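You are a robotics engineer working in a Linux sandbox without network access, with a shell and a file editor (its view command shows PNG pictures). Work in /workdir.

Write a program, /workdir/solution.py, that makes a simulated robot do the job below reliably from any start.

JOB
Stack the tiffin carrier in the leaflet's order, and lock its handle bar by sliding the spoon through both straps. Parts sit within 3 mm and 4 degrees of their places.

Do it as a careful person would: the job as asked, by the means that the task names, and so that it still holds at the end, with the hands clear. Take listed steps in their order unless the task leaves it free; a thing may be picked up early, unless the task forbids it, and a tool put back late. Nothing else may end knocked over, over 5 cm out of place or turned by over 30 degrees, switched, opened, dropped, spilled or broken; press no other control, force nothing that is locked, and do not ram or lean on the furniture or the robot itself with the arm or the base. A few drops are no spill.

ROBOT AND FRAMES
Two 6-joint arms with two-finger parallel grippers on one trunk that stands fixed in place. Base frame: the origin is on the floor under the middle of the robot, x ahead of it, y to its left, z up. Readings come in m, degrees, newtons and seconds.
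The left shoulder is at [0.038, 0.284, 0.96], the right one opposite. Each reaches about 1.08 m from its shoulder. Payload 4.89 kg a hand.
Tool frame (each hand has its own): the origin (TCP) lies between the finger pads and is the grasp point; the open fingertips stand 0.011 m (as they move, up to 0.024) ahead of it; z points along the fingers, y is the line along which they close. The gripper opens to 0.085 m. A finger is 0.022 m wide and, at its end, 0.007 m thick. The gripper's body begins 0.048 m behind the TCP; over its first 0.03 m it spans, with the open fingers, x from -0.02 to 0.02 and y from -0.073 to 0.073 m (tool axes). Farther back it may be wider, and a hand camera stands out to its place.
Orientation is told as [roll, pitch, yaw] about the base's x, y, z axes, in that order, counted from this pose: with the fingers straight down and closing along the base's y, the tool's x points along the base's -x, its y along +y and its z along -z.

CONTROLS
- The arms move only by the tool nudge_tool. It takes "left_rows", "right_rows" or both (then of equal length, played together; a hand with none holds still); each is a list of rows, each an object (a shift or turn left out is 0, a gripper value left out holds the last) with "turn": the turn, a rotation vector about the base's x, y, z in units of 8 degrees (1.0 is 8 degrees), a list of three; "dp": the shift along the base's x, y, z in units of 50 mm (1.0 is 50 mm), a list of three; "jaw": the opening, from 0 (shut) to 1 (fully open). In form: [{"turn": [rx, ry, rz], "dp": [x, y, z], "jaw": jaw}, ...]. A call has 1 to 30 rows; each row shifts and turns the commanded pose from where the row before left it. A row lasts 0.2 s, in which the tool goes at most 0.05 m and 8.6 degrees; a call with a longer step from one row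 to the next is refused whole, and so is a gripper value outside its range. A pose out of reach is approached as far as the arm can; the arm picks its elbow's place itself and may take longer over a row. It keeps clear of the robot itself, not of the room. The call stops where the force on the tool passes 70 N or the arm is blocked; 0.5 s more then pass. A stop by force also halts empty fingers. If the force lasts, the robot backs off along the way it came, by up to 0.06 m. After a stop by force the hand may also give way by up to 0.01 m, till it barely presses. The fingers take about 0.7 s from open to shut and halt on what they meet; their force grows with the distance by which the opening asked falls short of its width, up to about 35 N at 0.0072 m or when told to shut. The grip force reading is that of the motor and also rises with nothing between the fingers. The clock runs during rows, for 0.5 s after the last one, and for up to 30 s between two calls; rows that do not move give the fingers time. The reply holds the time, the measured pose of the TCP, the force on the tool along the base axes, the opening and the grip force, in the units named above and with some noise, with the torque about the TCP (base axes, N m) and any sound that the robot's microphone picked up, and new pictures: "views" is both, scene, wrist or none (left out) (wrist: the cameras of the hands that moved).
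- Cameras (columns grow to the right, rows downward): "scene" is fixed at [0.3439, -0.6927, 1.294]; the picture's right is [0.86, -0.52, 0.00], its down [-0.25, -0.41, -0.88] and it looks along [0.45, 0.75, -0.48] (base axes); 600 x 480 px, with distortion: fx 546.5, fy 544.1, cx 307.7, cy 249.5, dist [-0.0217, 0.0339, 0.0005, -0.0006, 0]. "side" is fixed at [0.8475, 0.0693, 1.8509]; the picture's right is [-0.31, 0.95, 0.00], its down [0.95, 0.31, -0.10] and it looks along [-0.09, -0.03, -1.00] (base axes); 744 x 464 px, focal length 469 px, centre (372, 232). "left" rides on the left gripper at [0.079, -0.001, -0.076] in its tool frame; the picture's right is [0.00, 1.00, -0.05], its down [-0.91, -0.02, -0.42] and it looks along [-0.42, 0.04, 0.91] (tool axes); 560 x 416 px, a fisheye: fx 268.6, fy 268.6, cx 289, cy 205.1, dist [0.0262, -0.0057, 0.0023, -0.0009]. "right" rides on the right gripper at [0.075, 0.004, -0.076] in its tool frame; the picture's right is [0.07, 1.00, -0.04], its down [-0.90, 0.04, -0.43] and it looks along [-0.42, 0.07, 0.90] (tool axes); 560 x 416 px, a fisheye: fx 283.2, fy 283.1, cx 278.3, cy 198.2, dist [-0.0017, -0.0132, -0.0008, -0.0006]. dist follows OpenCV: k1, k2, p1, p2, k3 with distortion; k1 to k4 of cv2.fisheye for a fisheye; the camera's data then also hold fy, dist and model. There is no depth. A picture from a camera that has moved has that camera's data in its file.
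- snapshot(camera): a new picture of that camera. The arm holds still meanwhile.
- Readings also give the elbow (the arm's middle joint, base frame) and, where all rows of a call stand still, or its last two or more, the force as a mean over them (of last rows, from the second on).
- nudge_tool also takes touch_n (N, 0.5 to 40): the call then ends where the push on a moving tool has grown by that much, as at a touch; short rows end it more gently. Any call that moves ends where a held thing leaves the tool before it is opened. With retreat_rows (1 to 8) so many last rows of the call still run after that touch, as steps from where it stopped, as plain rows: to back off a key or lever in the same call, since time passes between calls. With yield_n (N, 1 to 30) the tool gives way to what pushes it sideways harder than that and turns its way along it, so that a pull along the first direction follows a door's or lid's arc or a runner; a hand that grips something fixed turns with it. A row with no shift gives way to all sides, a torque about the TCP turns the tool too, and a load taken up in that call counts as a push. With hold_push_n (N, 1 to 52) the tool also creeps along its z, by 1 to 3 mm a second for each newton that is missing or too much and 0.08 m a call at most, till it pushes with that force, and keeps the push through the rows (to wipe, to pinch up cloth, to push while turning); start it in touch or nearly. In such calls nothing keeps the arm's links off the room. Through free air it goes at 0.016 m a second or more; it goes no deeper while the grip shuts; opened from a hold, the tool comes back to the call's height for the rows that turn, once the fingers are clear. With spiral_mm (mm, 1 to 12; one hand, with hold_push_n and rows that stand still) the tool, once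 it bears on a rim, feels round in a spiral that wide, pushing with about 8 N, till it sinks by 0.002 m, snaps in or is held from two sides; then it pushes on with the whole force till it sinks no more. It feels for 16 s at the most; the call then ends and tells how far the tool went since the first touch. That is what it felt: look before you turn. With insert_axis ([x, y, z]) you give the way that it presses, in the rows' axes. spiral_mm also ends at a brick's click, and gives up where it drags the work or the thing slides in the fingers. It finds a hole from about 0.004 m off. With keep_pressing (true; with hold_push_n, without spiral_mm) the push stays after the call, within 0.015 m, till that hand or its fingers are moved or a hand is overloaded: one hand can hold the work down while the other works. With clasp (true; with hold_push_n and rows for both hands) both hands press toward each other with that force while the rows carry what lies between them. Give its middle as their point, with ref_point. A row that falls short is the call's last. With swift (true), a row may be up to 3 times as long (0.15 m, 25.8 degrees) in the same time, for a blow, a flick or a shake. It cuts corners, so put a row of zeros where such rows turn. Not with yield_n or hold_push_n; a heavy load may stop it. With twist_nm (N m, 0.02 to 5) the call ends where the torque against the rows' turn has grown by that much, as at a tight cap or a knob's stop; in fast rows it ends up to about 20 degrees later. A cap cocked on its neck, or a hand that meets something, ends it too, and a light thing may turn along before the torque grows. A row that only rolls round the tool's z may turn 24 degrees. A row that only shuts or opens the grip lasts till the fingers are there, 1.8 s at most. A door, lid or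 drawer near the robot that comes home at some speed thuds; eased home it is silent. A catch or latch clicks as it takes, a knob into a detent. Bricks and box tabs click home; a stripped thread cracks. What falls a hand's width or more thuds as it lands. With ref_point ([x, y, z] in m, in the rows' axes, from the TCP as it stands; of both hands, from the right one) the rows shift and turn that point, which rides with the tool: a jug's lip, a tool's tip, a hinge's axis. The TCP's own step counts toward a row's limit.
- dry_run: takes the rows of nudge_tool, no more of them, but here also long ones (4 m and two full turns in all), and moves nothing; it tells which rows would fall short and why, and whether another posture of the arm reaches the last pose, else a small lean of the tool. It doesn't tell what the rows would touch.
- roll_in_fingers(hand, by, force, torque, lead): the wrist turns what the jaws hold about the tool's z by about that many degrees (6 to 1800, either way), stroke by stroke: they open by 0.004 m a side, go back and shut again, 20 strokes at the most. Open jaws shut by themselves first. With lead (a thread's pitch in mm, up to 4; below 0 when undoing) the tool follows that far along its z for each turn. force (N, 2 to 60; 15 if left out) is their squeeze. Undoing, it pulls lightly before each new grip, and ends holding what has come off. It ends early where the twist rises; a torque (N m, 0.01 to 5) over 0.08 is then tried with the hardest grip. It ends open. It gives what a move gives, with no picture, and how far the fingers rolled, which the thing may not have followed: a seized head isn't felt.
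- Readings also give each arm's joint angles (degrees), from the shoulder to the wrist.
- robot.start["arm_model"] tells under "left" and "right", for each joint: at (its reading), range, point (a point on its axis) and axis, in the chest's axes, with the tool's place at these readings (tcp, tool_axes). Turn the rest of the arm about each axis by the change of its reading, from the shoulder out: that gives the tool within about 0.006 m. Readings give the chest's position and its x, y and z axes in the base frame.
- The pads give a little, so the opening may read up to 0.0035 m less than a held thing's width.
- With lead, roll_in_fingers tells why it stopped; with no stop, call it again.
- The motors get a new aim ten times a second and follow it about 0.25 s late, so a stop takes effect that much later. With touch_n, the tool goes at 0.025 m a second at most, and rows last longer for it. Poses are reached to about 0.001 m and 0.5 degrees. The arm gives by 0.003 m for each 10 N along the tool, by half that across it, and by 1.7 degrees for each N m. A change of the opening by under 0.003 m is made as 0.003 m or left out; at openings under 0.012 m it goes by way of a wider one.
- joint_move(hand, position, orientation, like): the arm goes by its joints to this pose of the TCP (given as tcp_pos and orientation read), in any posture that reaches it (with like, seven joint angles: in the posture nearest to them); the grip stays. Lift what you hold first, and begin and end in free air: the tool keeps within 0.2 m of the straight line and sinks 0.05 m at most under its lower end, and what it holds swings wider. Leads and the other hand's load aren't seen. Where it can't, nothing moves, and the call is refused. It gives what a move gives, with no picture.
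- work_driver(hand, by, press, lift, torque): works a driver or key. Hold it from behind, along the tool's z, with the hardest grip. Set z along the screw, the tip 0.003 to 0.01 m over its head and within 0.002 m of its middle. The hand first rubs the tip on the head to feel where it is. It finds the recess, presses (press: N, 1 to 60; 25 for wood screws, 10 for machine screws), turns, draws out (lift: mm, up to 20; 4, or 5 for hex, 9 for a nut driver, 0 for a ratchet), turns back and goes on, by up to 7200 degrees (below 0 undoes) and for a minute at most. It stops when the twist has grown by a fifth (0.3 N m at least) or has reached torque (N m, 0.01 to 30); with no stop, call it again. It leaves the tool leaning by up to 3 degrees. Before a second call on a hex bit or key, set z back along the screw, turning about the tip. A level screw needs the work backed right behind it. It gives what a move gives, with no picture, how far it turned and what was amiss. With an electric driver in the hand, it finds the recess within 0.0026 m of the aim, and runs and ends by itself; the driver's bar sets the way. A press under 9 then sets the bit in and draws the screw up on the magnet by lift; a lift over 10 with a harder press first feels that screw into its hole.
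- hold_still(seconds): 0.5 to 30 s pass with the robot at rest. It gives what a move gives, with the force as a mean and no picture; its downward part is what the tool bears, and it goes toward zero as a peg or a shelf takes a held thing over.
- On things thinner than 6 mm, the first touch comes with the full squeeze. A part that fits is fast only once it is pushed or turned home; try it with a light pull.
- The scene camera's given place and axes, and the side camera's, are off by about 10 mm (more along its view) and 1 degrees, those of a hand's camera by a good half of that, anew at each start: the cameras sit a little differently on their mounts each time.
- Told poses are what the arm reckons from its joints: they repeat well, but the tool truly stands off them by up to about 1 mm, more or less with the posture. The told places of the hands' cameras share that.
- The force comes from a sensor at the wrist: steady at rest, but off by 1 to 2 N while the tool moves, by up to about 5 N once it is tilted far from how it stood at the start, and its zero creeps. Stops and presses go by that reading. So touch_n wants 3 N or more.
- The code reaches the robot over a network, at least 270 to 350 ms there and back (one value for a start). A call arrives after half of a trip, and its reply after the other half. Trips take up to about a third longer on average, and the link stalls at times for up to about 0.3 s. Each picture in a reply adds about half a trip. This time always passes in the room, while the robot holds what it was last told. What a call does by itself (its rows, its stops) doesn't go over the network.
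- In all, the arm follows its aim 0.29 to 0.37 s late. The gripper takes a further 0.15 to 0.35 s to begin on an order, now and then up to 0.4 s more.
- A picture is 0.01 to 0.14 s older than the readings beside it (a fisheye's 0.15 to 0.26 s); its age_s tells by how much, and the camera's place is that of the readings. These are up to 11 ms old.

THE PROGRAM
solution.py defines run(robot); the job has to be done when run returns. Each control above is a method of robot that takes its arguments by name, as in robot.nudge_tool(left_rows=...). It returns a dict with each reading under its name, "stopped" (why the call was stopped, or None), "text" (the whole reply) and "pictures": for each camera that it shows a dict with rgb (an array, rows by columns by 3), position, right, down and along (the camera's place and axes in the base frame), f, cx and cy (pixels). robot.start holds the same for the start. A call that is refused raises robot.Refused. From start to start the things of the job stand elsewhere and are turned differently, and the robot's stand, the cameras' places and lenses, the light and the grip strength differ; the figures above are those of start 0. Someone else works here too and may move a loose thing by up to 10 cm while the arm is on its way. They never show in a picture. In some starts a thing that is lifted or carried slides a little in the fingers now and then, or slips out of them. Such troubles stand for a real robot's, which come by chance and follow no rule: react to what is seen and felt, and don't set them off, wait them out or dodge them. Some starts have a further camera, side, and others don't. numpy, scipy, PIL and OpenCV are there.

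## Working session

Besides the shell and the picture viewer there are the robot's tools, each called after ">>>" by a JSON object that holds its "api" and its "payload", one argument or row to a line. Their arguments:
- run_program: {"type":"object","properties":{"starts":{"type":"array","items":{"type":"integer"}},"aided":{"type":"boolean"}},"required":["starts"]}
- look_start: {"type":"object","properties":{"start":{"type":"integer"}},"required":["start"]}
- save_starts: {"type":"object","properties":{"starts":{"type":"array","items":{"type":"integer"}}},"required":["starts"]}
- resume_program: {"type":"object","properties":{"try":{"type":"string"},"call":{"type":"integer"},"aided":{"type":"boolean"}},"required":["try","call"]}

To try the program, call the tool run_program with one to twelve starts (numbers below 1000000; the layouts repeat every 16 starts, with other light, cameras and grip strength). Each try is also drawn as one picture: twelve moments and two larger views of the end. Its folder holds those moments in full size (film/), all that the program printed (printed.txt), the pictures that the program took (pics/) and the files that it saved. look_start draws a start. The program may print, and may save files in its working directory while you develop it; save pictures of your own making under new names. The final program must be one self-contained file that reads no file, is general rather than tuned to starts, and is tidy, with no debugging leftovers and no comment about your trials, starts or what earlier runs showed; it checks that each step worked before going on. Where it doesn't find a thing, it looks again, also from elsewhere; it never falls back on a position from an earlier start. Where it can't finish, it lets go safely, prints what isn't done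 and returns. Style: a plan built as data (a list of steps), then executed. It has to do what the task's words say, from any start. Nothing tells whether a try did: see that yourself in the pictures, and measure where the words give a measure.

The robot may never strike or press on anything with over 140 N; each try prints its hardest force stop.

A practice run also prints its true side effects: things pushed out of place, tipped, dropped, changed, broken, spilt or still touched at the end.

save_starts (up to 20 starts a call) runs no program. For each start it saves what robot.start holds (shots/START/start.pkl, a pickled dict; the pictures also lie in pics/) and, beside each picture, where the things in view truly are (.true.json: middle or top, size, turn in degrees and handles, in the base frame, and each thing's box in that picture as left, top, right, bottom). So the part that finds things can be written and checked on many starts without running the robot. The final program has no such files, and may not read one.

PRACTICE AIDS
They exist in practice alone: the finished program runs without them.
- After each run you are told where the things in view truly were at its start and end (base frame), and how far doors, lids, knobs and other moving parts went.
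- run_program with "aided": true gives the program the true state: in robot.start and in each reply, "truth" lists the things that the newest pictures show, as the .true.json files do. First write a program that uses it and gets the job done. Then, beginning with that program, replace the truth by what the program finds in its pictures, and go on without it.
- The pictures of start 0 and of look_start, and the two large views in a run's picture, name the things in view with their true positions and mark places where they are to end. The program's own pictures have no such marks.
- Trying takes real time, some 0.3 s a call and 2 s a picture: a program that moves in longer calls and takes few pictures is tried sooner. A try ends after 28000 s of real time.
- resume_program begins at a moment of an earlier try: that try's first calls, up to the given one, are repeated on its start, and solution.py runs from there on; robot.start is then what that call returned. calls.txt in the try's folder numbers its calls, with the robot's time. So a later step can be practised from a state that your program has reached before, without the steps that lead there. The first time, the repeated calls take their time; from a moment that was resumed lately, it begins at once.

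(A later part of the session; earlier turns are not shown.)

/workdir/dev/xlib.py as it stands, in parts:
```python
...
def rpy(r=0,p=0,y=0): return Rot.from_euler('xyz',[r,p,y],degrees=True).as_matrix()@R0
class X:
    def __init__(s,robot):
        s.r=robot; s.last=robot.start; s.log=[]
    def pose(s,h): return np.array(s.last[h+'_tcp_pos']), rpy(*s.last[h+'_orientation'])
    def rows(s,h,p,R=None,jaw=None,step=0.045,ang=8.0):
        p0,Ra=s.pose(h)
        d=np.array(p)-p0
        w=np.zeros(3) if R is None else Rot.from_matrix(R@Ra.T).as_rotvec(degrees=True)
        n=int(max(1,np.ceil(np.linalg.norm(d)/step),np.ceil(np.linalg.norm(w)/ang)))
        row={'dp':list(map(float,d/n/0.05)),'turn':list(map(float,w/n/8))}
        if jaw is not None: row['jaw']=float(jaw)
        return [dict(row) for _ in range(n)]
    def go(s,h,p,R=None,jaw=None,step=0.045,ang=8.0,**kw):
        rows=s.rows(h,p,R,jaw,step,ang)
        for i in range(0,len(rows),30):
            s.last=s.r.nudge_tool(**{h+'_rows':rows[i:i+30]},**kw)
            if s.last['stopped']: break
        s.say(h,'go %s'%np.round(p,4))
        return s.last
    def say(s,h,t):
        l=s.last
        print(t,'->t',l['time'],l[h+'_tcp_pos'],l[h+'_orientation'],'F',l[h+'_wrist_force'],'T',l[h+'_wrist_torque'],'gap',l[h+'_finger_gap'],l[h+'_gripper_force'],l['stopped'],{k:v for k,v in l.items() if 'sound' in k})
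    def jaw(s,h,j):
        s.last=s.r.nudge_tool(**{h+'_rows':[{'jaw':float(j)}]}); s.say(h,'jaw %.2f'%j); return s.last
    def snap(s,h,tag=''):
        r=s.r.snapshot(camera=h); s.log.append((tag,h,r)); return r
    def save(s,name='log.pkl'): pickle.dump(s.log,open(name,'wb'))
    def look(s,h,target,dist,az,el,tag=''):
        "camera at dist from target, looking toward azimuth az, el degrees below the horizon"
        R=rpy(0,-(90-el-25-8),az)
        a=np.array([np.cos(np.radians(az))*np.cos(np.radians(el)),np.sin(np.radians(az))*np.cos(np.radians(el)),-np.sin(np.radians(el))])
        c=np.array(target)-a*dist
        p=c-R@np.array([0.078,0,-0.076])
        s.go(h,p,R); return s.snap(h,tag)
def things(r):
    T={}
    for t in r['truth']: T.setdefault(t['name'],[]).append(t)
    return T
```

View /workdir/dev/m1.png

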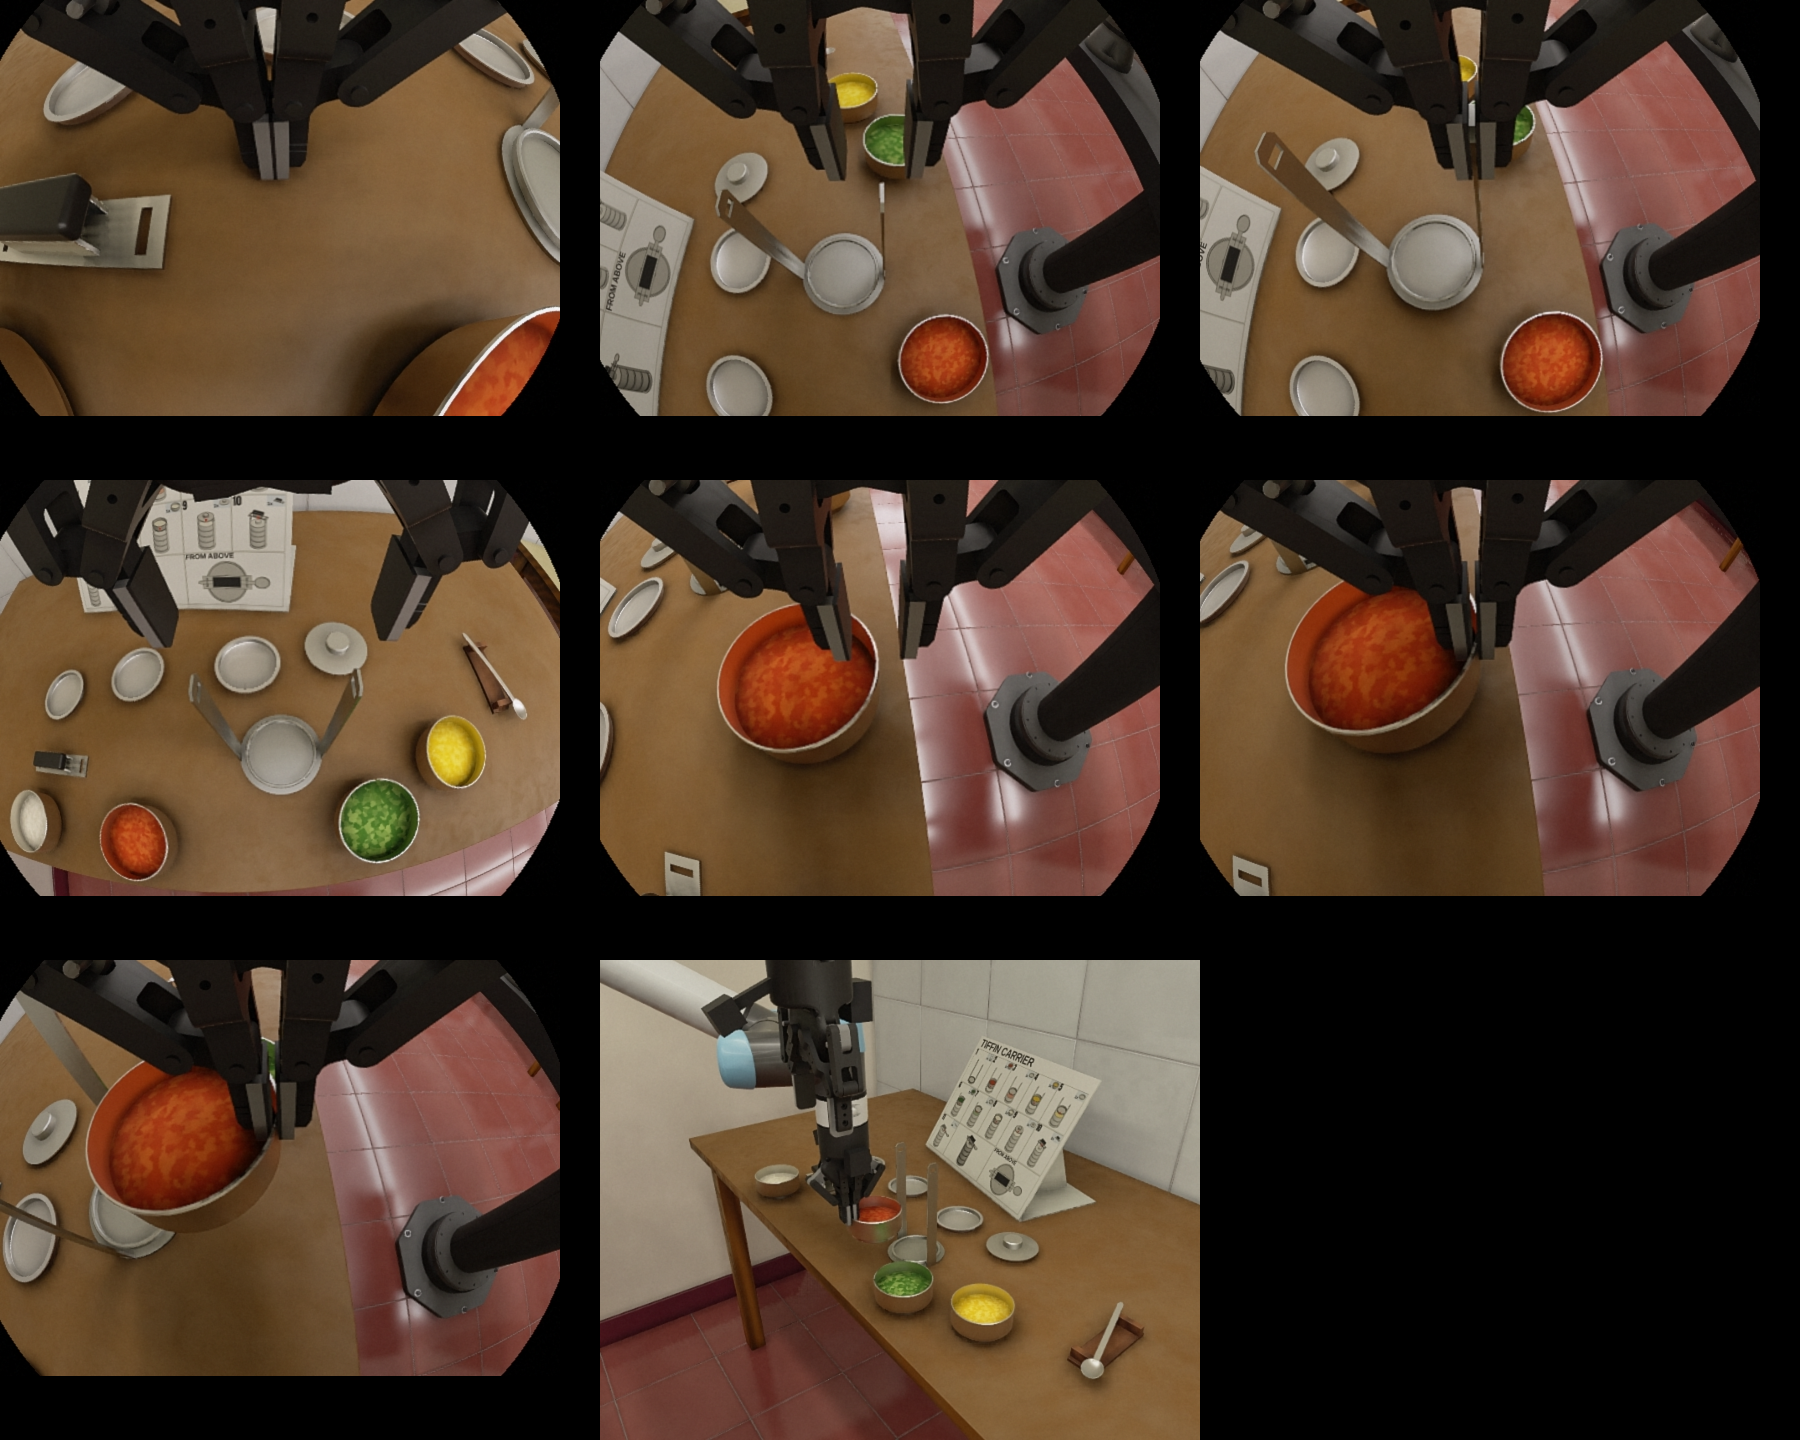

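```bash
cd /workdir; python3 - <<'E'
s=open('dev/xlib.py').read()
s=s.replace("s.r=robot; s.last=robot.start; s.log=[]","s.r=robot; s.last=robot.start; s.log=[]; s.cmd={h:s.pose(h) for h in ('left','right')}")
s=s.replace("p0,Ra=s.pose(h)","p0,Ra=s.cmd[h]")
s=s.replace("""        s.say(h,'go %s'""","""        pm,Rm=s.pose(h); p=np.array(p,float); p0,Ra=s.cmd[h]; R=Ra if R is None else R
        if s.last['stopped'] and 'commanded pose now lies' in s.last['stopped']:
            d=(p-p0)/np.linalg.norm(p-p0); s.cmd[h]=(p0+d*((pm-p0)@d),R)
        elif np.linalg.norm(pm-p)>0.003: s.cmd[h]=(pm,Rm); print('SHORT',s.last['text'][-300:])
        else: s.cmd[h]=(p,R)
        s.say(h,'go %s'""")
s=s.replace(""",{k:v for k,v in l.items() if 'sound' in k})""",""",[q for q in l['text'].split('\\n') if 'sound' in q or 'heard' in q])""").replace("l['stopped'],[","(l['stopped'] or '')[:90],[")
open('dev/xlib.py','w').write(s)
E
cat dev/xlib.py - > solution.py <<'E'
def run(robot):
    x=X(robot); Z=0.7443
    home={'left':[0.55,0.3,1.02],'right':[0.55,-0.3,1.02]}
    def tr(h,tag,name,near):
        T=things(x.snap(h,tag)).get(name,[])
        if not T: return None
        t=min(T,key=lambda t:np.linalg.norm(np.array(t['centre'])-near)); print(tag,t); return t
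    h='left'
    x.go('right',home['right'],rpy())
    R=rpy(0,0,-91)
    x.go(h,[0.700,0.075,0.99],R,jaw=0.3)
    x.go(h,[0.700,0.075,0.935],R,step=0.01); x.jaw(h,0)
    x.go(h,[0.700,0.075,0.945],R,step=0.01)
    R=rpy(0,0,-1)
    x.go(h,[0.76,-0.038,0.945],R,step=0.02); x.go(h,[0.76,-0.038,0.93],R,step=0.002,touch_n=4)
    x.jaw(h,0.3); x.go(h,[0.76,-0.038,1.0],R)
    x.go(h,[0.76,0.01,1.0],R,jaw=1); f=tr(h,'frame','tiffin carrier frame',[0,0,0]); F=np.array(f['centre'][:2])
    x.go(h,[0.6,0.01,1.0],rpy())
    x.look(h,[F[0],F[1],0.76],0.19,0,35,'base')
    x.go(h,[0.6,0.01,1.0],rpy())
    x.go(h,[0.76,0.2,1.0],rpy(0,0,-90))
    x.look(h,[F[0],F[1]+0.048,0.925],0.13,-90,5,'strap')
    x.go(h,home[h],rpy())
    top=Z+0.003
    for h,name,c,H,dep,sink in [('left','tomato rice tier',(0.641,0.178),0.044,0.013,0),('left','divider plate',(0.877,0.23),0.0105,0.0075,0.009),('right','lemon rice tier',(0.741,-0.207),0.044,0.013,0.008),('left','divider plate',(0.844,0.38),0.0105,0.0075,0.009),('right','green beans tier',(0.673,-0.095),0.044,0.013,0.008),('left','divider plate',(0.887,0.057),0.0105,0.0075,0.009),('left','curd rice tier',(0.628,0.368),0.044,0.013,0.008)]:
        sg=1 if h=='left' else -1
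        Rp=rpy(0,0,-90*sg); r=0.0438 if H>0.02 else 0.043
        az=180 if c[0]!=0.887 else 120
        R=rpy(0,0,-90*sg+az-180); u=np.array([np.cos(np.radians(az)),np.sin(np.radians(az))]); g=np.array(c)+r*u
        x.go(h,[*g,1.0],R,jaw=0.3)
        x.go(h,[*g,Z+H+0.05],R); tr(h,'pre',name,[*c,Z])
        zg=Z+H-dep+0.0243
        x.go(h,[*g,zg],R,step=0.01); x.jaw(h,0)
        zc=max(top,Z+0.05)+0.012+zg-Z
        if az!=180:
            x.go(h,[*g,zc],R,step=0.02); x.go(h,[0.8,0.25,zc],Rp,step=0.03)
        else: x.go(h,[*g,zc],R,step=0.02)
        x.go(h,[F[0]-0.16,F[1]+sg*0.15,zc],Rp,step=0.03)
        x.go(h,[F[0]-0.16,F[1]-sg*0.06,zc],Rp,step=0.03); tr(h,'lookpose',name,[F[0]-0.1,F[1],zc])
        x.go(h,[F[0]-0.16,F[1],zc],Rp,step=0.03)
        x.go(h,[F[0]-0.10,F[1],zc],Rp,step=0.03); t=tr(h,'preins',name,[F[0]-0.05,F[1],zc])
        off=x.pose(h)[0][:2]-t['centre'][:2]
        x.go(h,[*(F+off),zc],Rp,step=0.005,touch_n=4); tr(h,'over',name,[*F,zc])
        x.go(h,[*(F+off),top-sink+zg-Z-0.004],Rp,step=0.002,touch_n=4); tr(h,'down',name,[*F,zc])
        x.jaw(h,0.25)
        x.go(h,[*(F+off),x.pose(h)[0][2]+0.03],Rp,step=0.01); t=tr(h,'placed',name,[*F,zc]); top=t['foot_top_z'][1]
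        x.go(h,[F[0]-0.14,F[1],x.pose(h)[0][2]+0.03],Rp)
        x.go(h,[F[0]-0.14,F[1],1.0],Rp,jaw=1)
        x.go(h,[F[0],F[1],0.98],rpy()); f=tr(h,'frame','tiffin carrier frame',[0,0,0]); F=np.array(f['centre'][:2])
        x.go(h,home[h],rpy())
    h='right'; c=(0.913,-0.072); R=rpy(0,0,90); R=Rot.from_euler('y',-0,degrees=True).as_matrix()@R
    x.go(h,[0.85,-0.15,0.95],R,jaw=0.6); x.go(h,[*c,0.82],R); tr(h,'pre','tiffin carrier lid',[*c,Z])
    zg=Z+0.024-0.010+0.024
    x.go(h,[*c,zg],R,step=0.01); x.jaw(h,0); x.go(h,[*c,0.81],R,step=0.02); x.go(h,[0.82,-0.15,1.0],R,step=0.03)
    x.go(h,[*F,1.0],R,step=0.03); t=tr(h,'over','tiffin carrier lid',[*F,1]); off=x.pose(h)[0][:2]-t['centre'][:2]
    x.go(h,[*(F+off),0.99],R); x.go(h,[*(F+off),top+zg-Z-0.012],R,step=0.002,touch_n=4); tr(h,'down','tiffin carrier lid',[*F,1])
    x.jaw(h,0.6); x.go(h,[*F,1.0],R); tr(h,'placed','tiffin carrier lid',[*F,1]); x.go(h,home[h],rpy(),jaw=1)
    h='left'; c=(0.726,0.354); R=rpy(0,0,-87)
    x.go(h,[*c,0.84],R,jaw=0.55); tr(h,'pre','handle bar',[*c,Z])
    zg=Z+0.0345-0.012+0.0243
    x.go(h,[*c,zg],R,step=0.01); x.jaw(h,0); x.go(h,[*c,1.0],R,step=0.03)
    R=rpy(0,0,(f['yaw']%180)-180)
    x.go(h,[*F,1.0],R,step=0.03); t=tr(h,'over','handle bar',[*F,1]); off=x.pose(h)[0][:2]-t['centre'][:2]
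    x.go(h,[*(F+off),0.992],R); x.snap(h,'barover'); x.go(h,[*(F+off),0.95],R,step=0.001,touch_n=4); tr(h,'down','handle bar',[*F,1])
    x.jaw(h,0.6); x.go(h,[*F,1.02],R); tr(h,'placed','handle bar',[*F,1]); x.go(h,[F[0],F[1]+0.15,1.02],R,jaw=1)
    x.look(h,[F[0],F[1]+0.048,0.93],0.13,-90,5,'strap')
    x.go(h,[0.6,0.15,1.02],rpy())
    x.look(h,[F[0],F[1],0.92],0.17,0,5,'side')
    x.go(h,home[h],rpy())
    print(x.snap('scene')['truth'])
    x.save()
E
```

```text
(no output)
```

>>> {"api": "run_program", "payload": {
  "starts": [0],
  "aided": true
}}

```text
start 0: the program ran to its end; ended at 437 s after 243 calls; force stops 0; side effects: none; picture: runs/004_start0/film.png
truly, at the start (base frame, m): tiffin carrier frame middle [0.748, 0.074, 0.842], turned 179.0 degrees; tomato rice tier middle [0.641, 0.178, 0.766], turned -81.0 degrees; divider plate middle [0.877, 0.23, 0.75], turned -90.0 degrees; lemon rice tier middle [0.741, -0.207, 0.766], turned -96.0 degrees; divider plate middle [0.844, 0.38, 0.75], turned -149.0 degrees; green beans tier middle [0.673, -0.095, 0.766], turned -20.0 degrees; divider plate middle [0.887, 0.057, 0.75], turned 178.0 degrees; curd rice tier middle [0.628, 0.368, 0.766], turned 33.0 degrees; tiffin carrier lid middle [0.913, -0.072, 0.756], turned 101.0 degrees; handle bar middle [0.726, 0.354, 0.762], turned 93.0 degrees; locking spoon middle [0.857, -0.336, 0.767], turned -153.0 degrees
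truly, at the end (base frame, m): tiffin carrier frame middle [1.016, 0.013, 0.842], turned -94.0 degrees; tomato rice tier middle [1.017, 0.013, 0.769], turned -85.0 degrees; divider plate middle [0.745, 0.011, 0.75], turned -84.0 degrees; lemon rice tier middle [1.021, 0.014, 0.804], turned -97.0 degrees; divider plate middle [0.838, 0.005, 0.75], turned -148.0 degrees; green beans tier middle [0.67, -0.127, 0.766], turned -14.0 degrees; divider plate middle [0.949, 0.105, 0.75], turned -164.0 degrees; curd rice tier middle [0.924, 0.007, 0.767], turned 32.0 degrees; tiffin carrier lid middle [0.913, -0.103, 0.756], turned 106.0 degrees; handle bar middle [0.848, 0.19, 0.759], turned 133.0 degrees; locking spoon middle [0.857, -0.336, 0.767], turned -153.0 degrees; wooden spoon rest middle [0.864, -0.335, 0.755], turned -171.0 degrees

left joints allow a turn about the tool's z of: [90.0, -250.0]
chest position: [0.0004, 0.0002, 0.9599]
chest axes: [[1.0, 0.0, -0.0001], [0.0, 1.0, -0.0001], [0.0001, 0.0001, 1.0]]
go [1.016  0.0826 0.956 ] ->t 425.5 [0.9223, 0.1085, 0.9673] [4.8, -5.1, -92.1] F [-0.6, 0.4, 0.3] T [-0.06, -0.09, 0.01] gap 0.0851 0.1  []
go [0.6  0.15 1.02] ->t 429.4 [0.5991, 0.1499, 1.0198] [-0.1, -0.2, 0.2] F [0.0, -0.3, 0.7] T [0.02, 0.01, 0.01] gap 0.0851 0.0  []
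go [0.9546 0.013  0.9495] ->t 432.4 [0.9534, 0.0129, 0.9496] [-0.4, -52.1, 0.4] F [-2.2, -1.5, 1.1] T [0.11, -0.07, 0.19] gap 0.0851 0.0  []
go [0.55 0.3  1.02] ->t 436.3 [0.5493, 0.2991, 1.0213] [-0.1, -0.7, -0.2] F [0.4, -0.2, 0.2] T [0.03, 0.06, 0.0] gap 0.0851 0.1  []
[{'name': 'tiffin carrier frame', 'centre': [1.016, 0.013, 0.842], 'size': [0.102, 0.102, 0.195], 'yaw': -94.0, 'tilt': 0, 'foot_top_z': [0.744, 0.94]}, {'name': 'tomato rice tier', 'centre': [1.017, 0.013, 0.769], 'size': [0.091, 0.091, 0.044], 'yaw': -85.0, 'tilt': 0, 'foot_top_z': [0.747, 0.791]}, {'name': 'divider plate', 'centre': [0.745, 0.011, 0.75], 'size': [0.093, 0.093, 0.01], 'yaw': -84.0, 'tilt': 0, 'foot_top_z': [0.745, 0.755]}, {'name': 'lemon rice tier', 'centre': [1.021, 0.014, 0.804], 'size': [0.091, 0.091, 0.044], 'yaw': -97.0, 'tilt': 0, 'foot_top_z': [0.782, 0.826]}, {'name': 'divider plate', 'centre': [0.838, 0.005, 0.75], 'size': [0.093, 0.093, 0.01], 'yaw': -148.0, 'tilt': 0, 'foot_top_z': [0.744, 0.755]}, {'name': 'green beans tier', 'centre': [0.67, -0.127, 0.766], 'size': [0.091, 0.091, 0.044], 'yaw': -14.0, 'tilt': 0, 'foot_top_z': [0.744, 0.788]}, {'name': 'divider plate', 'centre': [0.949, 0.105, 0.75], 'size': [0.093, 0.093, 0.01], 'yaw': -164.0, 'tilt': 0, 'foot_top_z': [0.745, 0.755]}, {'name': 'curd rice tier', 'centre': [0.924, 0.007, 0.767], 'size': [0.091, 0.091, 0.044], 'yaw': 32.0, 'tilt': 1, 'foot_top_z': [0.744, 0.79]}, {'name': 'tiffin carrier lid', 'centre': [0.913, -0.103, 0.756], 'size': [0.093, 0.093, 0.024], 'yaw': 106.0, 'tilt': 0, 'foot_top_z': [0.745, 0.768]}, {'name': 'handle bar', 'centre': [0.848, 0.19, 0.759], 'size': [0.12, 0.032, 0.034], 'yaw': 133.0, 'tilt': 97, 'foot_top_z': [0.741, 0.777]}, {'name': 'locking spoon', 'centre': [0.857, -0.336, 0.767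], 'size': [0.175, 0.028, 0.007], 'yaw': -153.0, 'tilt': 0, 'foot_top_z': [0.763, 0.77]}, {'name': 'wooden spoon rest', 'centre': [0.864, -0.335, 0.755], 'size': [0.125, 0.042, 0.022], 'yaw': -171.0, 'tilt': 0, 'foot_top_z': [0.744, 0.766]}]
```

```bash
cd /workdir; grep -v '^go.* \[\]$' runs/004_start0/printed.txt | grep -v "^pre \|^lookpose" | sed "s/'size.*'yaw'/yaw/; s/'name': //" | cut -c1-170 | head -90; grep 'stopped' runs/004_start0/printed.txt | cut -c1-175
```

```text
jaw 0.00 ->t 9.1 [0.6992, 0.0752, 0.9339] [0.0, -0.1, -91.0] F [0.5, 0.3, 0.7] T [-0.08, 0.08, 0.01] gap 0.0026 30.8  []
jaw 0.30 ->t 17.9 [0.7591, -0.0375, 0.9346] [-0.2, -0.1, -1.3] F [-0.3, 0.4, 0.6] T [-0.08, -0.04, 0.01] gap 0.0261 0.1  []
frame {'tiffin carrier frame', 'centre': [0.761, 0.011, 0.842], yaw: -91.0, 'tilt': 0, 'foot_top_z': [0.745, 0.94]}
jaw 0.00 ->t 47.5 [0.596, 0.1778, 0.7997] [-0.1, 0.0, -90.1] F [0.1, 0.3, -0.1] T [-0.09, 0.01, 0.01] gap 0.0033 30.5  []
preins {'tomato rice tier', 'centre': [0.703, 0.011, 0.828], yaw: -81.0, 'tilt': 0, 'foot_top_z': [0.806, 0.85]}
over {'tomato rice tier', 'centre': [0.76, 0.011, 0.827], yaw: -81.0, 'tilt': 0, 'foot_top_z': [0.805, 0.849]}
down {'tomato rice tier', 'centre': [0.76, 0.011, 0.769], yaw: -81.0, 'tilt': 0, 'foot_top_z': [0.747, 0.791]}
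jaw 0.25 ->t 71.8 [0.7162, 0.0106, 0.8027] [-0.1, -0.1, -90.1] F [0.1, 0.1, 0.1] T [-0.02, 0.02, 0.02] gap 0.0208 0.1  []
placed {'tomato rice tier', 'centre': [0.76, 0.011, 0.769], yaw: -81.0, 'tilt': 0, 'foot_top_z': [0.747, 0.791]}
frame {'tiffin carrier frame', 'centre': [0.761, 0.011, 0.842], yaw: -91.0, 'tilt': 0, 'foot_top_z': [0.745, 0.94]}
jaw 0.00 ->t 93.8 [0.8343, 0.2301, 0.7716] [0.1, 0.0, -90.2] F [-0.5, 0.9, 4.2] T [-0.21, -0.14, 0.0] gap 0.0076 35.5  []
preins {'divider plate', 'centre': [0.695, 0.011, 0.789], yaw: -89.0, 'tilt': 33, 'foot_top_z': [0.758, 0.82]}
over {'divider plate', 'centre': [0.761, 0.011, 0.789], yaw: -89.0, 'tilt': 33, 'foot_top_z': [0.758, 0.82]}
down {'divider plate', 'centre': [0.764, 0.01, 0.767], yaw: -89.0, 'tilt': 26, 'foot_top_z': [0.741, 0.793]}
jaw 0.25 ->t 115.5 [0.7264, 0.0105, 0.804] [0.1, 0.0, -90.2] F [0.1, 0.0, 0.7] T [-0.03, 0.03, 0.03] gap 0.0208 0.1  []
placed {'divider plate', 'centre': [0.759, 0.01, 0.75], yaw: -88.0, 'tilt': 0, 'foot_top_z': [0.745, 0.755]}
frame {'tiffin carrier frame', 'centre': [0.852, 0.006, 0.842], yaw: -94.0, 'tilt': 0, 'foot_top_z': [0.744, 0.94]}
jaw 0.00 ->t 137.3 [0.6976, -0.2062, 0.7995] [0.1, 0.1, 90.2] F [0.2, -0.2, 0.7] T [0.1, 0.06, -0.01] gap 0.0033 30.8  []
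preins {'lemon rice tier', 'centre': [0.797, 0.006, 0.828], yaw: -97.0, 'tilt': 0, 'foot_top_z': [0.806, 0.85]}
over {'lemon rice tier', 'centre': [0.852, 0.008, 0.828], yaw: -97.0, 'tilt': 0, 'foot_top_z': [0.806, 0.85]}
down {'lemon rice tier', 'centre': [0.852, 0.007, 0.804], yaw: -97.0, 'tilt': 0, 'foot_top_z': [0.782, 0.826]}
jaw 0.25 ->t 157.4 [0.8074, 0.0081, 0.8371] [-0.1, -0.1, 90.2] F [0.0, -0.4, 0.8] T [0.03, -0.01, 0.03] gap 0.0208 0.1  []
placed {'lemon rice tier', 'centre': [0.852, 0.007, 0.804], yaw: -97.0, 'tilt': 0, 'foot_top_z': [0.782, 0.826]}
SHORT ch, approached as far as the arm can: row 11 (row 11: joint 3 at its end (1 is at the shoulder); short by 0.007 m and 4.0 degrees)
right joints allow a turn about the tool's z of: [160.0, -180.0]
chest position: [0.0003, 0.0001, 0.9599]
chest axes: [[1.0, 0.0, 0.0], [0.0, 1.0, 0.0], [0.0, 0.0, 1.0]]
frame {'tiffin carrier frame', 'centre': [0.852, 0.006, 0.842], yaw: -94.0, 'tilt': 0, 'foot_top_z': [0.744, 0.94]}
jaw 0.00 ->t 180.2 [0.8018, 0.3806, 0.7714] [0.3, 0.0, -90.2] F [0.0, 0.2, 5.4] T [0.05, -0.08, 0.05] gap 0.0076 34.5  []
preins {'divider plate', 'centre': [0.787, 0.007, 0.82], yaw: -142.0, 'tilt': 33, 'foot_top_z': [0.78, 0.859]}
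over {'divider plate', 'centre': [0.852, 0.007, 0.82], yaw: -142.0, 'tilt': 33, 'foot_top_z': [0.78, 0.859]}
down {'divider plate', 'centre': [0.857, 0.007, 0.804], yaw: -145.0, 'tilt': 21, 'foot_top_z': [0.776, 0.832]}
jaw 0.25 ->t 201.5 [0.8176, 0.0065, 0.8379] [-0.2, 0.2, -90.3] F [0.8, 0.0, 0.5] T [-0.01, 0.11, -0.01] gap 0.0208 0.0  []
placed {'divider plate', 'centre': [0.848, 0.007, 0.75], yaw: -149.0, 'tilt': 0, 'foot_top_z': [0.745, 0.755]}
SHORT ight_gripper_force: 0.0
right_joint angles: [-1.6, 1.9, 0.0, 106.4, 108.3, 90.0, -1.8]
right_elbow: [0.075, -0.4131, 1.3852]
left joints allow a turn about the tool's z of: [190.0, -160.0]
chest position: [0.0004, 0.0001, 0.9599]
chest axes: [[1.0, 0.0, -0.0001], [0.0, 1.0, 0.0], [0.0001, 0.0, 1.0]]
frame {'tiffin carrier frame', 'centre': [0.941, 0.008, 0.842], yaw: -91.0, 'tilt': 0, 'foot_top_z': [0.744, 0.94]}
jaw 0.00 ->t 224.0 [0.6293, -0.0942, 0.7991] [-0.1, 0.0, 90.2] F [0.3, 0.0, 1.7] T [-0.05, 0.06, 0.01] gap 0.0 28.4  []
preins {'green beans tier', 'centre': [0.67, -0.127, 0.766], yaw: -14.0, 'tilt': 0, 'foot_top_z': [0.744, 0.788]}
SHORT each, approached as far as the arm can: row 1 (row 1: joint 3 at its end (1 is at the shoulder); short by 0.004 m and 0.0 degrees)
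right joints allow a turn about the tool's z of: [240.0, -100.0]
chest position: [0.0003, 0.0001, 0.9599]
chest axes: [[1.0, 0.0, 0.0], [0.0, 1.0, 0.0], [0.0, 0.0, 1.0]]
over {'green beans tier', 'centre': [0.67, -0.127, 0.766], yaw: -14.0, 'tilt': 0, 'foot_top_z': [0.744, 0.788]}
SHORT each, approached as far as the arm can: row 3 (row 3: joint 3 at its end (1 is at the shoulder); short by 0.004 m and 0.0 degrees)
right joints allow a turn about the tool's z of: [240.0, -100.0]
chest position: [0.0003, 0.0001, 0.9599]
chest axes: [[1.0, 0.0, 0.0], [0.0, 1.0, 0.0], [0.0, 0.0, 1.0]]
down {'green beans tier', 'centre': [0.67, -0.127, 0.766], yaw: -14.0, 'tilt': 0, 'foot_top_z': [0.744, 0.788]}
jaw 0.25 ->t 250.3 [0.8717, 0.0234, 0.8541] [-1.9, -1.1, 90.2] F [-0.3, -0.4, 0.3] T [0.05, 0.0, 0.03] gap 0.0208 0.0  []
SHORT each, approached as far as the arm can: row 1 (row 1: joint 3 at its end (1 is at the shoulder); short by 0.009 m and 0.0 degrees)
right joints allow a turn about the tool's z of: [240.0, -100.0]
chest position: [0.0003, 0.0001, 0.9599]
chest axes: [[1.0, 0.0, 0.0], [0.0, 1.0, 0.0], [0.0, 0.0, 1.0]]
placed {'green beans tier', 'centre': [0.67, -0.127, 0.766], yaw: -14.0, 'tilt': 0, 'foot_top_z': [0.744, 0.788]}
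SHORT each, approached as far as the arm can: row 3 (row 3: joint 3 at its end (1 is at the shoulder); short by 0.007 m and 4.0 degrees)
right joints allow a turn about the tool's z of: [220.0, -120.0]
chest position: [0.0003, 0.0001, 0.9599]
chest axes: [[1.0, 0.0, 0.0], [0.0, 1.0, 0.0], [0.0, 0.0, 1.0]]
frame {'tiffin carrier frame', 'centre': [0.941, 0.008, 0.842], yaw: -91.0, 'tilt': 0, 'foot_top_z': [0.744, 0.94]}
jaw 0.00 ->t 272.0 [0.8656, 0.0945, 0.7712] [-0.1, 0.1, -149.9] F [-0.1, 0.1, 0.1] T [-0.04, -0.02, 0.03] gap 0.0 28.3  []
preins {'divider plate', 'centre': [0.848, 0.007, 0.75], yaw: -149.0, 'tilt': 0, 'foot_top_z': [0.745, 0.755]}
SHORT .0851
right_gripper_force: 0.1
right_joint angles: [-1.7, 1.7, 0.0, 106.6, 108.5, 90.0, -1.7]
right_elbow: [0.0729, -0.4132, 1.385]
left joints allow a turn about the tool's z of: [100.0, -240.0]
chest position: [0.0003, 0.0001, 0.9599]
chest axes: [[1.0, 0.0, 0.0], [0.0, 1.0, 0.0], [0.0, 0.0, 1.0]]
over {'divider plate', 'centre': [0.848, 0.007, 0.75], yaw: -149.0, 'tilt': 0, 'foot_top_z': [0.745, 0.755]}
SHORT .0851
right_gripper_force: 0.1
right_joint angles: [-1.7, 1.7, 0.0, 106.6, 108.5, 90.0, -1.7]
right_elbow: [0.0729, -0.4132, 1.385]
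left joints allow a turn about the tool's z of: [100.0, -240.0]
chest position: [0.0003, 0.0001, 0.9599]
chest axes: [[1.0, 0.0, 0.0], [0.0, 1.0, 0.0], [0.0, 0.0, 1.0]]
down {'divider plate', 'centre': [0.848, 0.007, 0.75], yaw: -149.0, 'tilt': 0, 'foot_top_z': [0.745, 0.755]}
jaw 0.25 ->t 292.2 [0.8862, 0.0113, 0.8296] [0.5, -0.2, -89.8] F [0.1, 0.2, 0.8] T [-0.05, 0.02, 0.01] gap 0.0208 0.0  []
SHORT .0851
right_gripper_force: 0.0
right_joint angles: [-1.7, 1.7, 0.0, 106.6, 108.5, 90.0, -1.7]
right_elbow: [0.0729, -0.4132, 1.385]
left joints allow a turn about the tool's z of: [100.0, -240.0]
chest position: [0.0003, 0.0001, 0.9599]
chest axes: [[1.0, 0.0, 0.0], [0.0, 1.0, 0.0], [0.0, 0.0, 1.0]]
go [ 0.76  -0.038  0.93 ] ->t 16.2 [0.759, -0.0376, 0.9344] [-0.1, -0.1, -1.4] F [-0.4, 0.2, -0.7] T [-0.05, -0.09, 0.0] gap 0.0026 30.8 stopped in row 8 (left hand): the forc
go [0.7174 0.0112 0.7986] ->t 69.5 [0.7161, 0.0107, 0.8027] [-0.1, -0.1, -90.1] F [0.0, 0.3, 2.0] T [-0.17, 0.04, 0.0] gap 0.0033 30.5 stopped in row 2 (left hand): the force 
go [0.807  0.0072 0.7983] ->t 155.3 [0.8074, 0.0082, 0.837] [-0.1, 0.0, 90.2] F [0.7, -0.1, 1.2] T [-0.03, 0.1, 0.03] gap 0.0033 30.7 stopped in row 15 (right hand): the force
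```

```bash
cd /workdir; cat dev/xlib.py - > solution.py <<'E'
def run(robot):
    x=X(robot); Z=0.7443; h='left'; name='divider plate'
    def tr(h,tag,name,near):
        T=things(x.snap(h,tag)).get(name,[])
        if not T: return None
        t=min(T,key=lambda t:np.linalg.norm(np.array(t['centre'])-near)); print('   >>>',tag,t['centre'],t['tilt'],t['foot_top_z']); return t
    c=np.array([0.844,0.38]); R=rpy(0,0,-90)
    x.go(h,[*c,1.0],R,jaw=0.6)
    # inside grip
    for j in (0.82,1.0):
        x.go(h,[*c,0.80],R,jaw=0.65)
        x.go(h,[*c,Z+0.003+0.0205],R,step=0.005,touch_n=4)
        x.jaw(h,0.72)
        x.go(h,[*c,Z+0.003+0.0185],R,step=0.005,touch_n=4)
        for jj in np.arange(0.76,j,0.04): x.jaw(h,jj)
        x.jaw(h,j); tr(h,'in%.2f'%j,name,[*c,Z])
        x.go(h,[*c,0.83],R,step=0.01); tr(h,'inlift',name,[*c,Z])
        x.go(h,[c[0]-0.1,c[1],0.83],rpy()); x.go(h,[*c,0.83],R)
        x.last=robot.hold_still(seconds=8); x.say(h,'hold'); tr(h,'inlift2',name,[*c,Z])
        x.go(h,[*c,Z+0.003+0.0185],R,step=0.005,touch_n=4)
        x.jaw(h,0.65)
        x.go(h,[*c,0.80],R); c=np.array(tr(h,'free',name,[*c,Z])['centre'][:2])
    for dep,j in ((0.003,0),(0.005,0),(0.005,0.075),(0.008,0)):
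        g=c+[-0.043,0]
        x.go(h,[*g,0.80],R,jaw=0.25)
        zg=Z+0.0105-dep+0.0243
        x.go(h,[*g,zg],R,step=0.01); x.jaw(h,j); tr(h,'pinch%.3f'%dep,name,[*c,Z])
        x.go(h,[*g,zg+0.06],R,step=0.01); tr(h,'lift',name,[*c,Z])
        x.last=robot.hold_still(seconds=8); x.say(h,'hold'); tr(h,'lift2',name,[*c,Z])
        if dep==0.008:
            x.go(h,[0.6,0.25,1.0],rpy()); x.go(h,[0.5,0.07,1.0],rpy(-33,0,0))
            x.go('right',[0.5,-0.25,1.05],rpy(0,0,90))
            for el in (0,-15,25): x.look('right',[0.5,0.01,0.985],0.16,60,el,'side')
            break
        x.go(h,[*g,zg],R,step=0.005,touch_n=6); x.jaw(h,0.25)
        x.go(h,[*g,0.80],R); c=np.array(tr(h,'free',name,[*c,Z])['centre'][:2])
    x.save()
E
```

```text
(no output)
```

>>> {"api": "run_program", "payload": {
  "starts": [0],
  "aided": true
}}

```text
start 0: the program ran to its end; ended at 196 s after 94 calls; force stops 0; side effects: tiffin plate is still touched; picture: runs/005_start0/film.png
truly, at the start (base frame, m): tiffin carrier frame middle [0.748, 0.074, 0.842], turned 179.0 degrees; tomato rice tier middle [0.641, 0.178, 0.766], turned -81.0 degrees; divider plate middle [0.877, 0.23, 0.75], turned -90.0 degrees; lemon rice tier middle [0.741, -0.207, 0.766], turned -96.0 degrees; divider plate middle [0.844, 0.38, 0.75], turned -149.0 degrees; green beans tier middle [0.673, -0.095, 0.766], turned -20.0 degrees; divider plate middle [0.887, 0.057, 0.75], turned 178.0 degrees; curd rice tier middle [0.628, 0.368, 0.766], turned 33.0 degrees; tiffin carrier lid middle [0.913, -0.072, 0.756], turned 101.0 degrees; handle bar middle [0.726, 0.354, 0.762], turned 93.0 degrees; locking spoon middle [0.857, -0.336, 0.767], turned -153.0 degrees
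truly, at the end (base frame, m): tiffin carrier frame middle [0.748, 0.074, 0.842], turned 179.0 degrees; tomato rice tier middle [0.641, 0.178, 0.766], turned -81.0 degrees; divider plate middle [0.877, 0.23, 0.75], turned -90.0 degrees; lemon rice tier middle [0.741, -0.207, 0.766], turned -96.0 degrees; divider plate middle [0.501, 0.076, 0.947], turned -49.0 degrees; green beans tier middle [0.673, -0.095, 0.766], turned -20.0 degrees; divider plate middle [0.887, 0.057, 0.75], turned 178.0 degrees; curd rice tier middle [0.628, 0.368, 0.766], turned 33.0 degrees; tiffin carrier lid middle [0.913, -0.072, 0.756], turned 101.0 degrees; handle bar middle [0.726, 0.354, 0.762], turned 93.0 degrees; locking spoon middle [0.857, -0.336, 0.767], turned -153.0 degrees
 [0.812, 0.375, 0.75] 0 [0.744, 0.755]
go [0.769  0.375  0.8341] ->t 144.7 [0.769, 0.3753, 0.8343] [0.2, -0.1, -89.8] F [-0.1, 0.6, 0.0] T [-0.1, 0.02, -0.02] gap 0.0059 23.8  []
   >>> lift [0.8, 0.375, 0.785] 40 [0.742, 0.827]
hold ->t 154.0 [0.769, 0.3753, 0.8342] [0.2, -0.1, -89.8] F [-0.1, 0.6, -0.3] T [-0.11, 0.01, -0.02] gap 0.0059 24.0  []
   >>> lift2 [0.799, 0.375, 0.784] 41 [0.741, 0.827]
go [0.769  0.375  0.7741] ->t 158.0 [0.7692, 0.3752, 0.7748] [0.4, -0.1, -89.8] F [-0.4, 0.7, 2.4] T [-0.14, -0.14, -0.02] gap 0.0076 26.3  []
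jaw 0.25 ->t 159.7 [0.7693, 0.3752, 0.7739] [0.0, 0.2, -89.8] F [0.3, 0.3, 1.2] T [-0.07, 0.03, 0.0] gap 0.0215 0.0  []
go [0.769 0.375 0.8  ] ->t 160.9 [0.7691, 0.3752, 0.7997] [0.0, 0.2, -89.8] F [-0.2, 0.4, 0.2] T [-0.08, 0.0, 0.0] gap 0.0215 0.1  []
   >>> free [0.812, 0.375, 0.75] 0 [0.745, 0.755]
go [0.769 0.375 0.8  ] ->t 162.6 [0.7692, 0.3752, 0.7998] [0.0, 0.2, -89.8] F [-0.1, 0.3, -0.1] T [-0.06, 0.0, -0.01] gap 0.0215 0.1  []
go [0.769  0.375  0.7711] ->t 164.2 [0.7692, 0.3754, 0.7713] [0.0, 0.2, -89.8] F [-0.5, 0.6, 1.8] T [-0.1, -0.05, 0.03] gap 0.0215 0.0  []
jaw 0.00 ->t 166.0 [0.7693, 0.3754, 0.7717] [0.2, 0.2, -89.8] F [0.1, 0.2, 1.6] T [-0.07, -0.11, 0.03] gap 0.0076 34.8  []
   >>> pinch0.008 [0.812, 0.375, 0.75] 0 [0.745, 0.755]
go [0.769  0.375  0.8311] ->t 169.1 [0.769, 0.3752, 0.8311] [0.0, 0.2, -89.8] F [-0.2, 0.0, 0.0] T [-0.01, -0.01, -0.02] gap 0.0063 33.7  []
   >>> lift [0.804, 0.375, 0.789] 32 [0.752, 0.825]
hold ->t 178.3 [0.7689, 0.3752, 0.8311] [0.0, 0.2, -89.8] F [-0.4, 0.2, 0.1] T [-0.05, -0.04, -0.02] gap 0.0063 33.9  []
   >>> lift2 [0.804, 0.375, 0.788] 32 [0.752, 0.825]
go [0.6  0.25 1.  ] ->t 182.2 [0.6, 0.2504, 0.9999] [0.0, -0.2, -0.1] F [0.4, 0.3, -0.2] T [-0.08, 0.08, -0.01] gap 0.0063 33.8  []
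go [0.5  0.07 1.  ] ->t 184.2 [0.4994, 0.0702, 1.0009] [-32.9, 0.0, 0.1] F [-0.5, 0.0, -0.2] T [0.0, -0.04, 0.03] gap 0.0063 33.1  []
go [ 0.5  -0.25  1.05] ->t 187.6 [0.5004, -0.2503, 1.0495] [0.1, -0.3, 89.8] F [0.2, 0.0, 0.5] T [-0.02, 0.07, 0.01] gap 0.0851 0.1  []
go [ 0.4731 -0.0366  1.009 ] ->t 190.3 [0.4733, -0.0362, 1.009] [-0.4, -57.0, 60.3] F [1.7, -1.2, 0.5] T [0.08, 0.24, 0.37] gap 0.0851 0.1  []
go [ 0.4709 -0.0404  0.9943] ->t 192.2 [0.471, -0.0409, 0.9934] [0.2, -71.7, 59.7] F [1.9, -1.5, 0.9] T [-0.01, 0.23, 0.45] gap 0.0851 0.0  []
go [ 0.4807 -0.0234  1.0295] ->t 195.0 [0.48, -0.0235, 1.0293] [0.1, -32.1, 59.9] F [0.6, -0.4, 0.1] T [0.05, 0.1, 0.14] gap 0.0851 0.2  []
```

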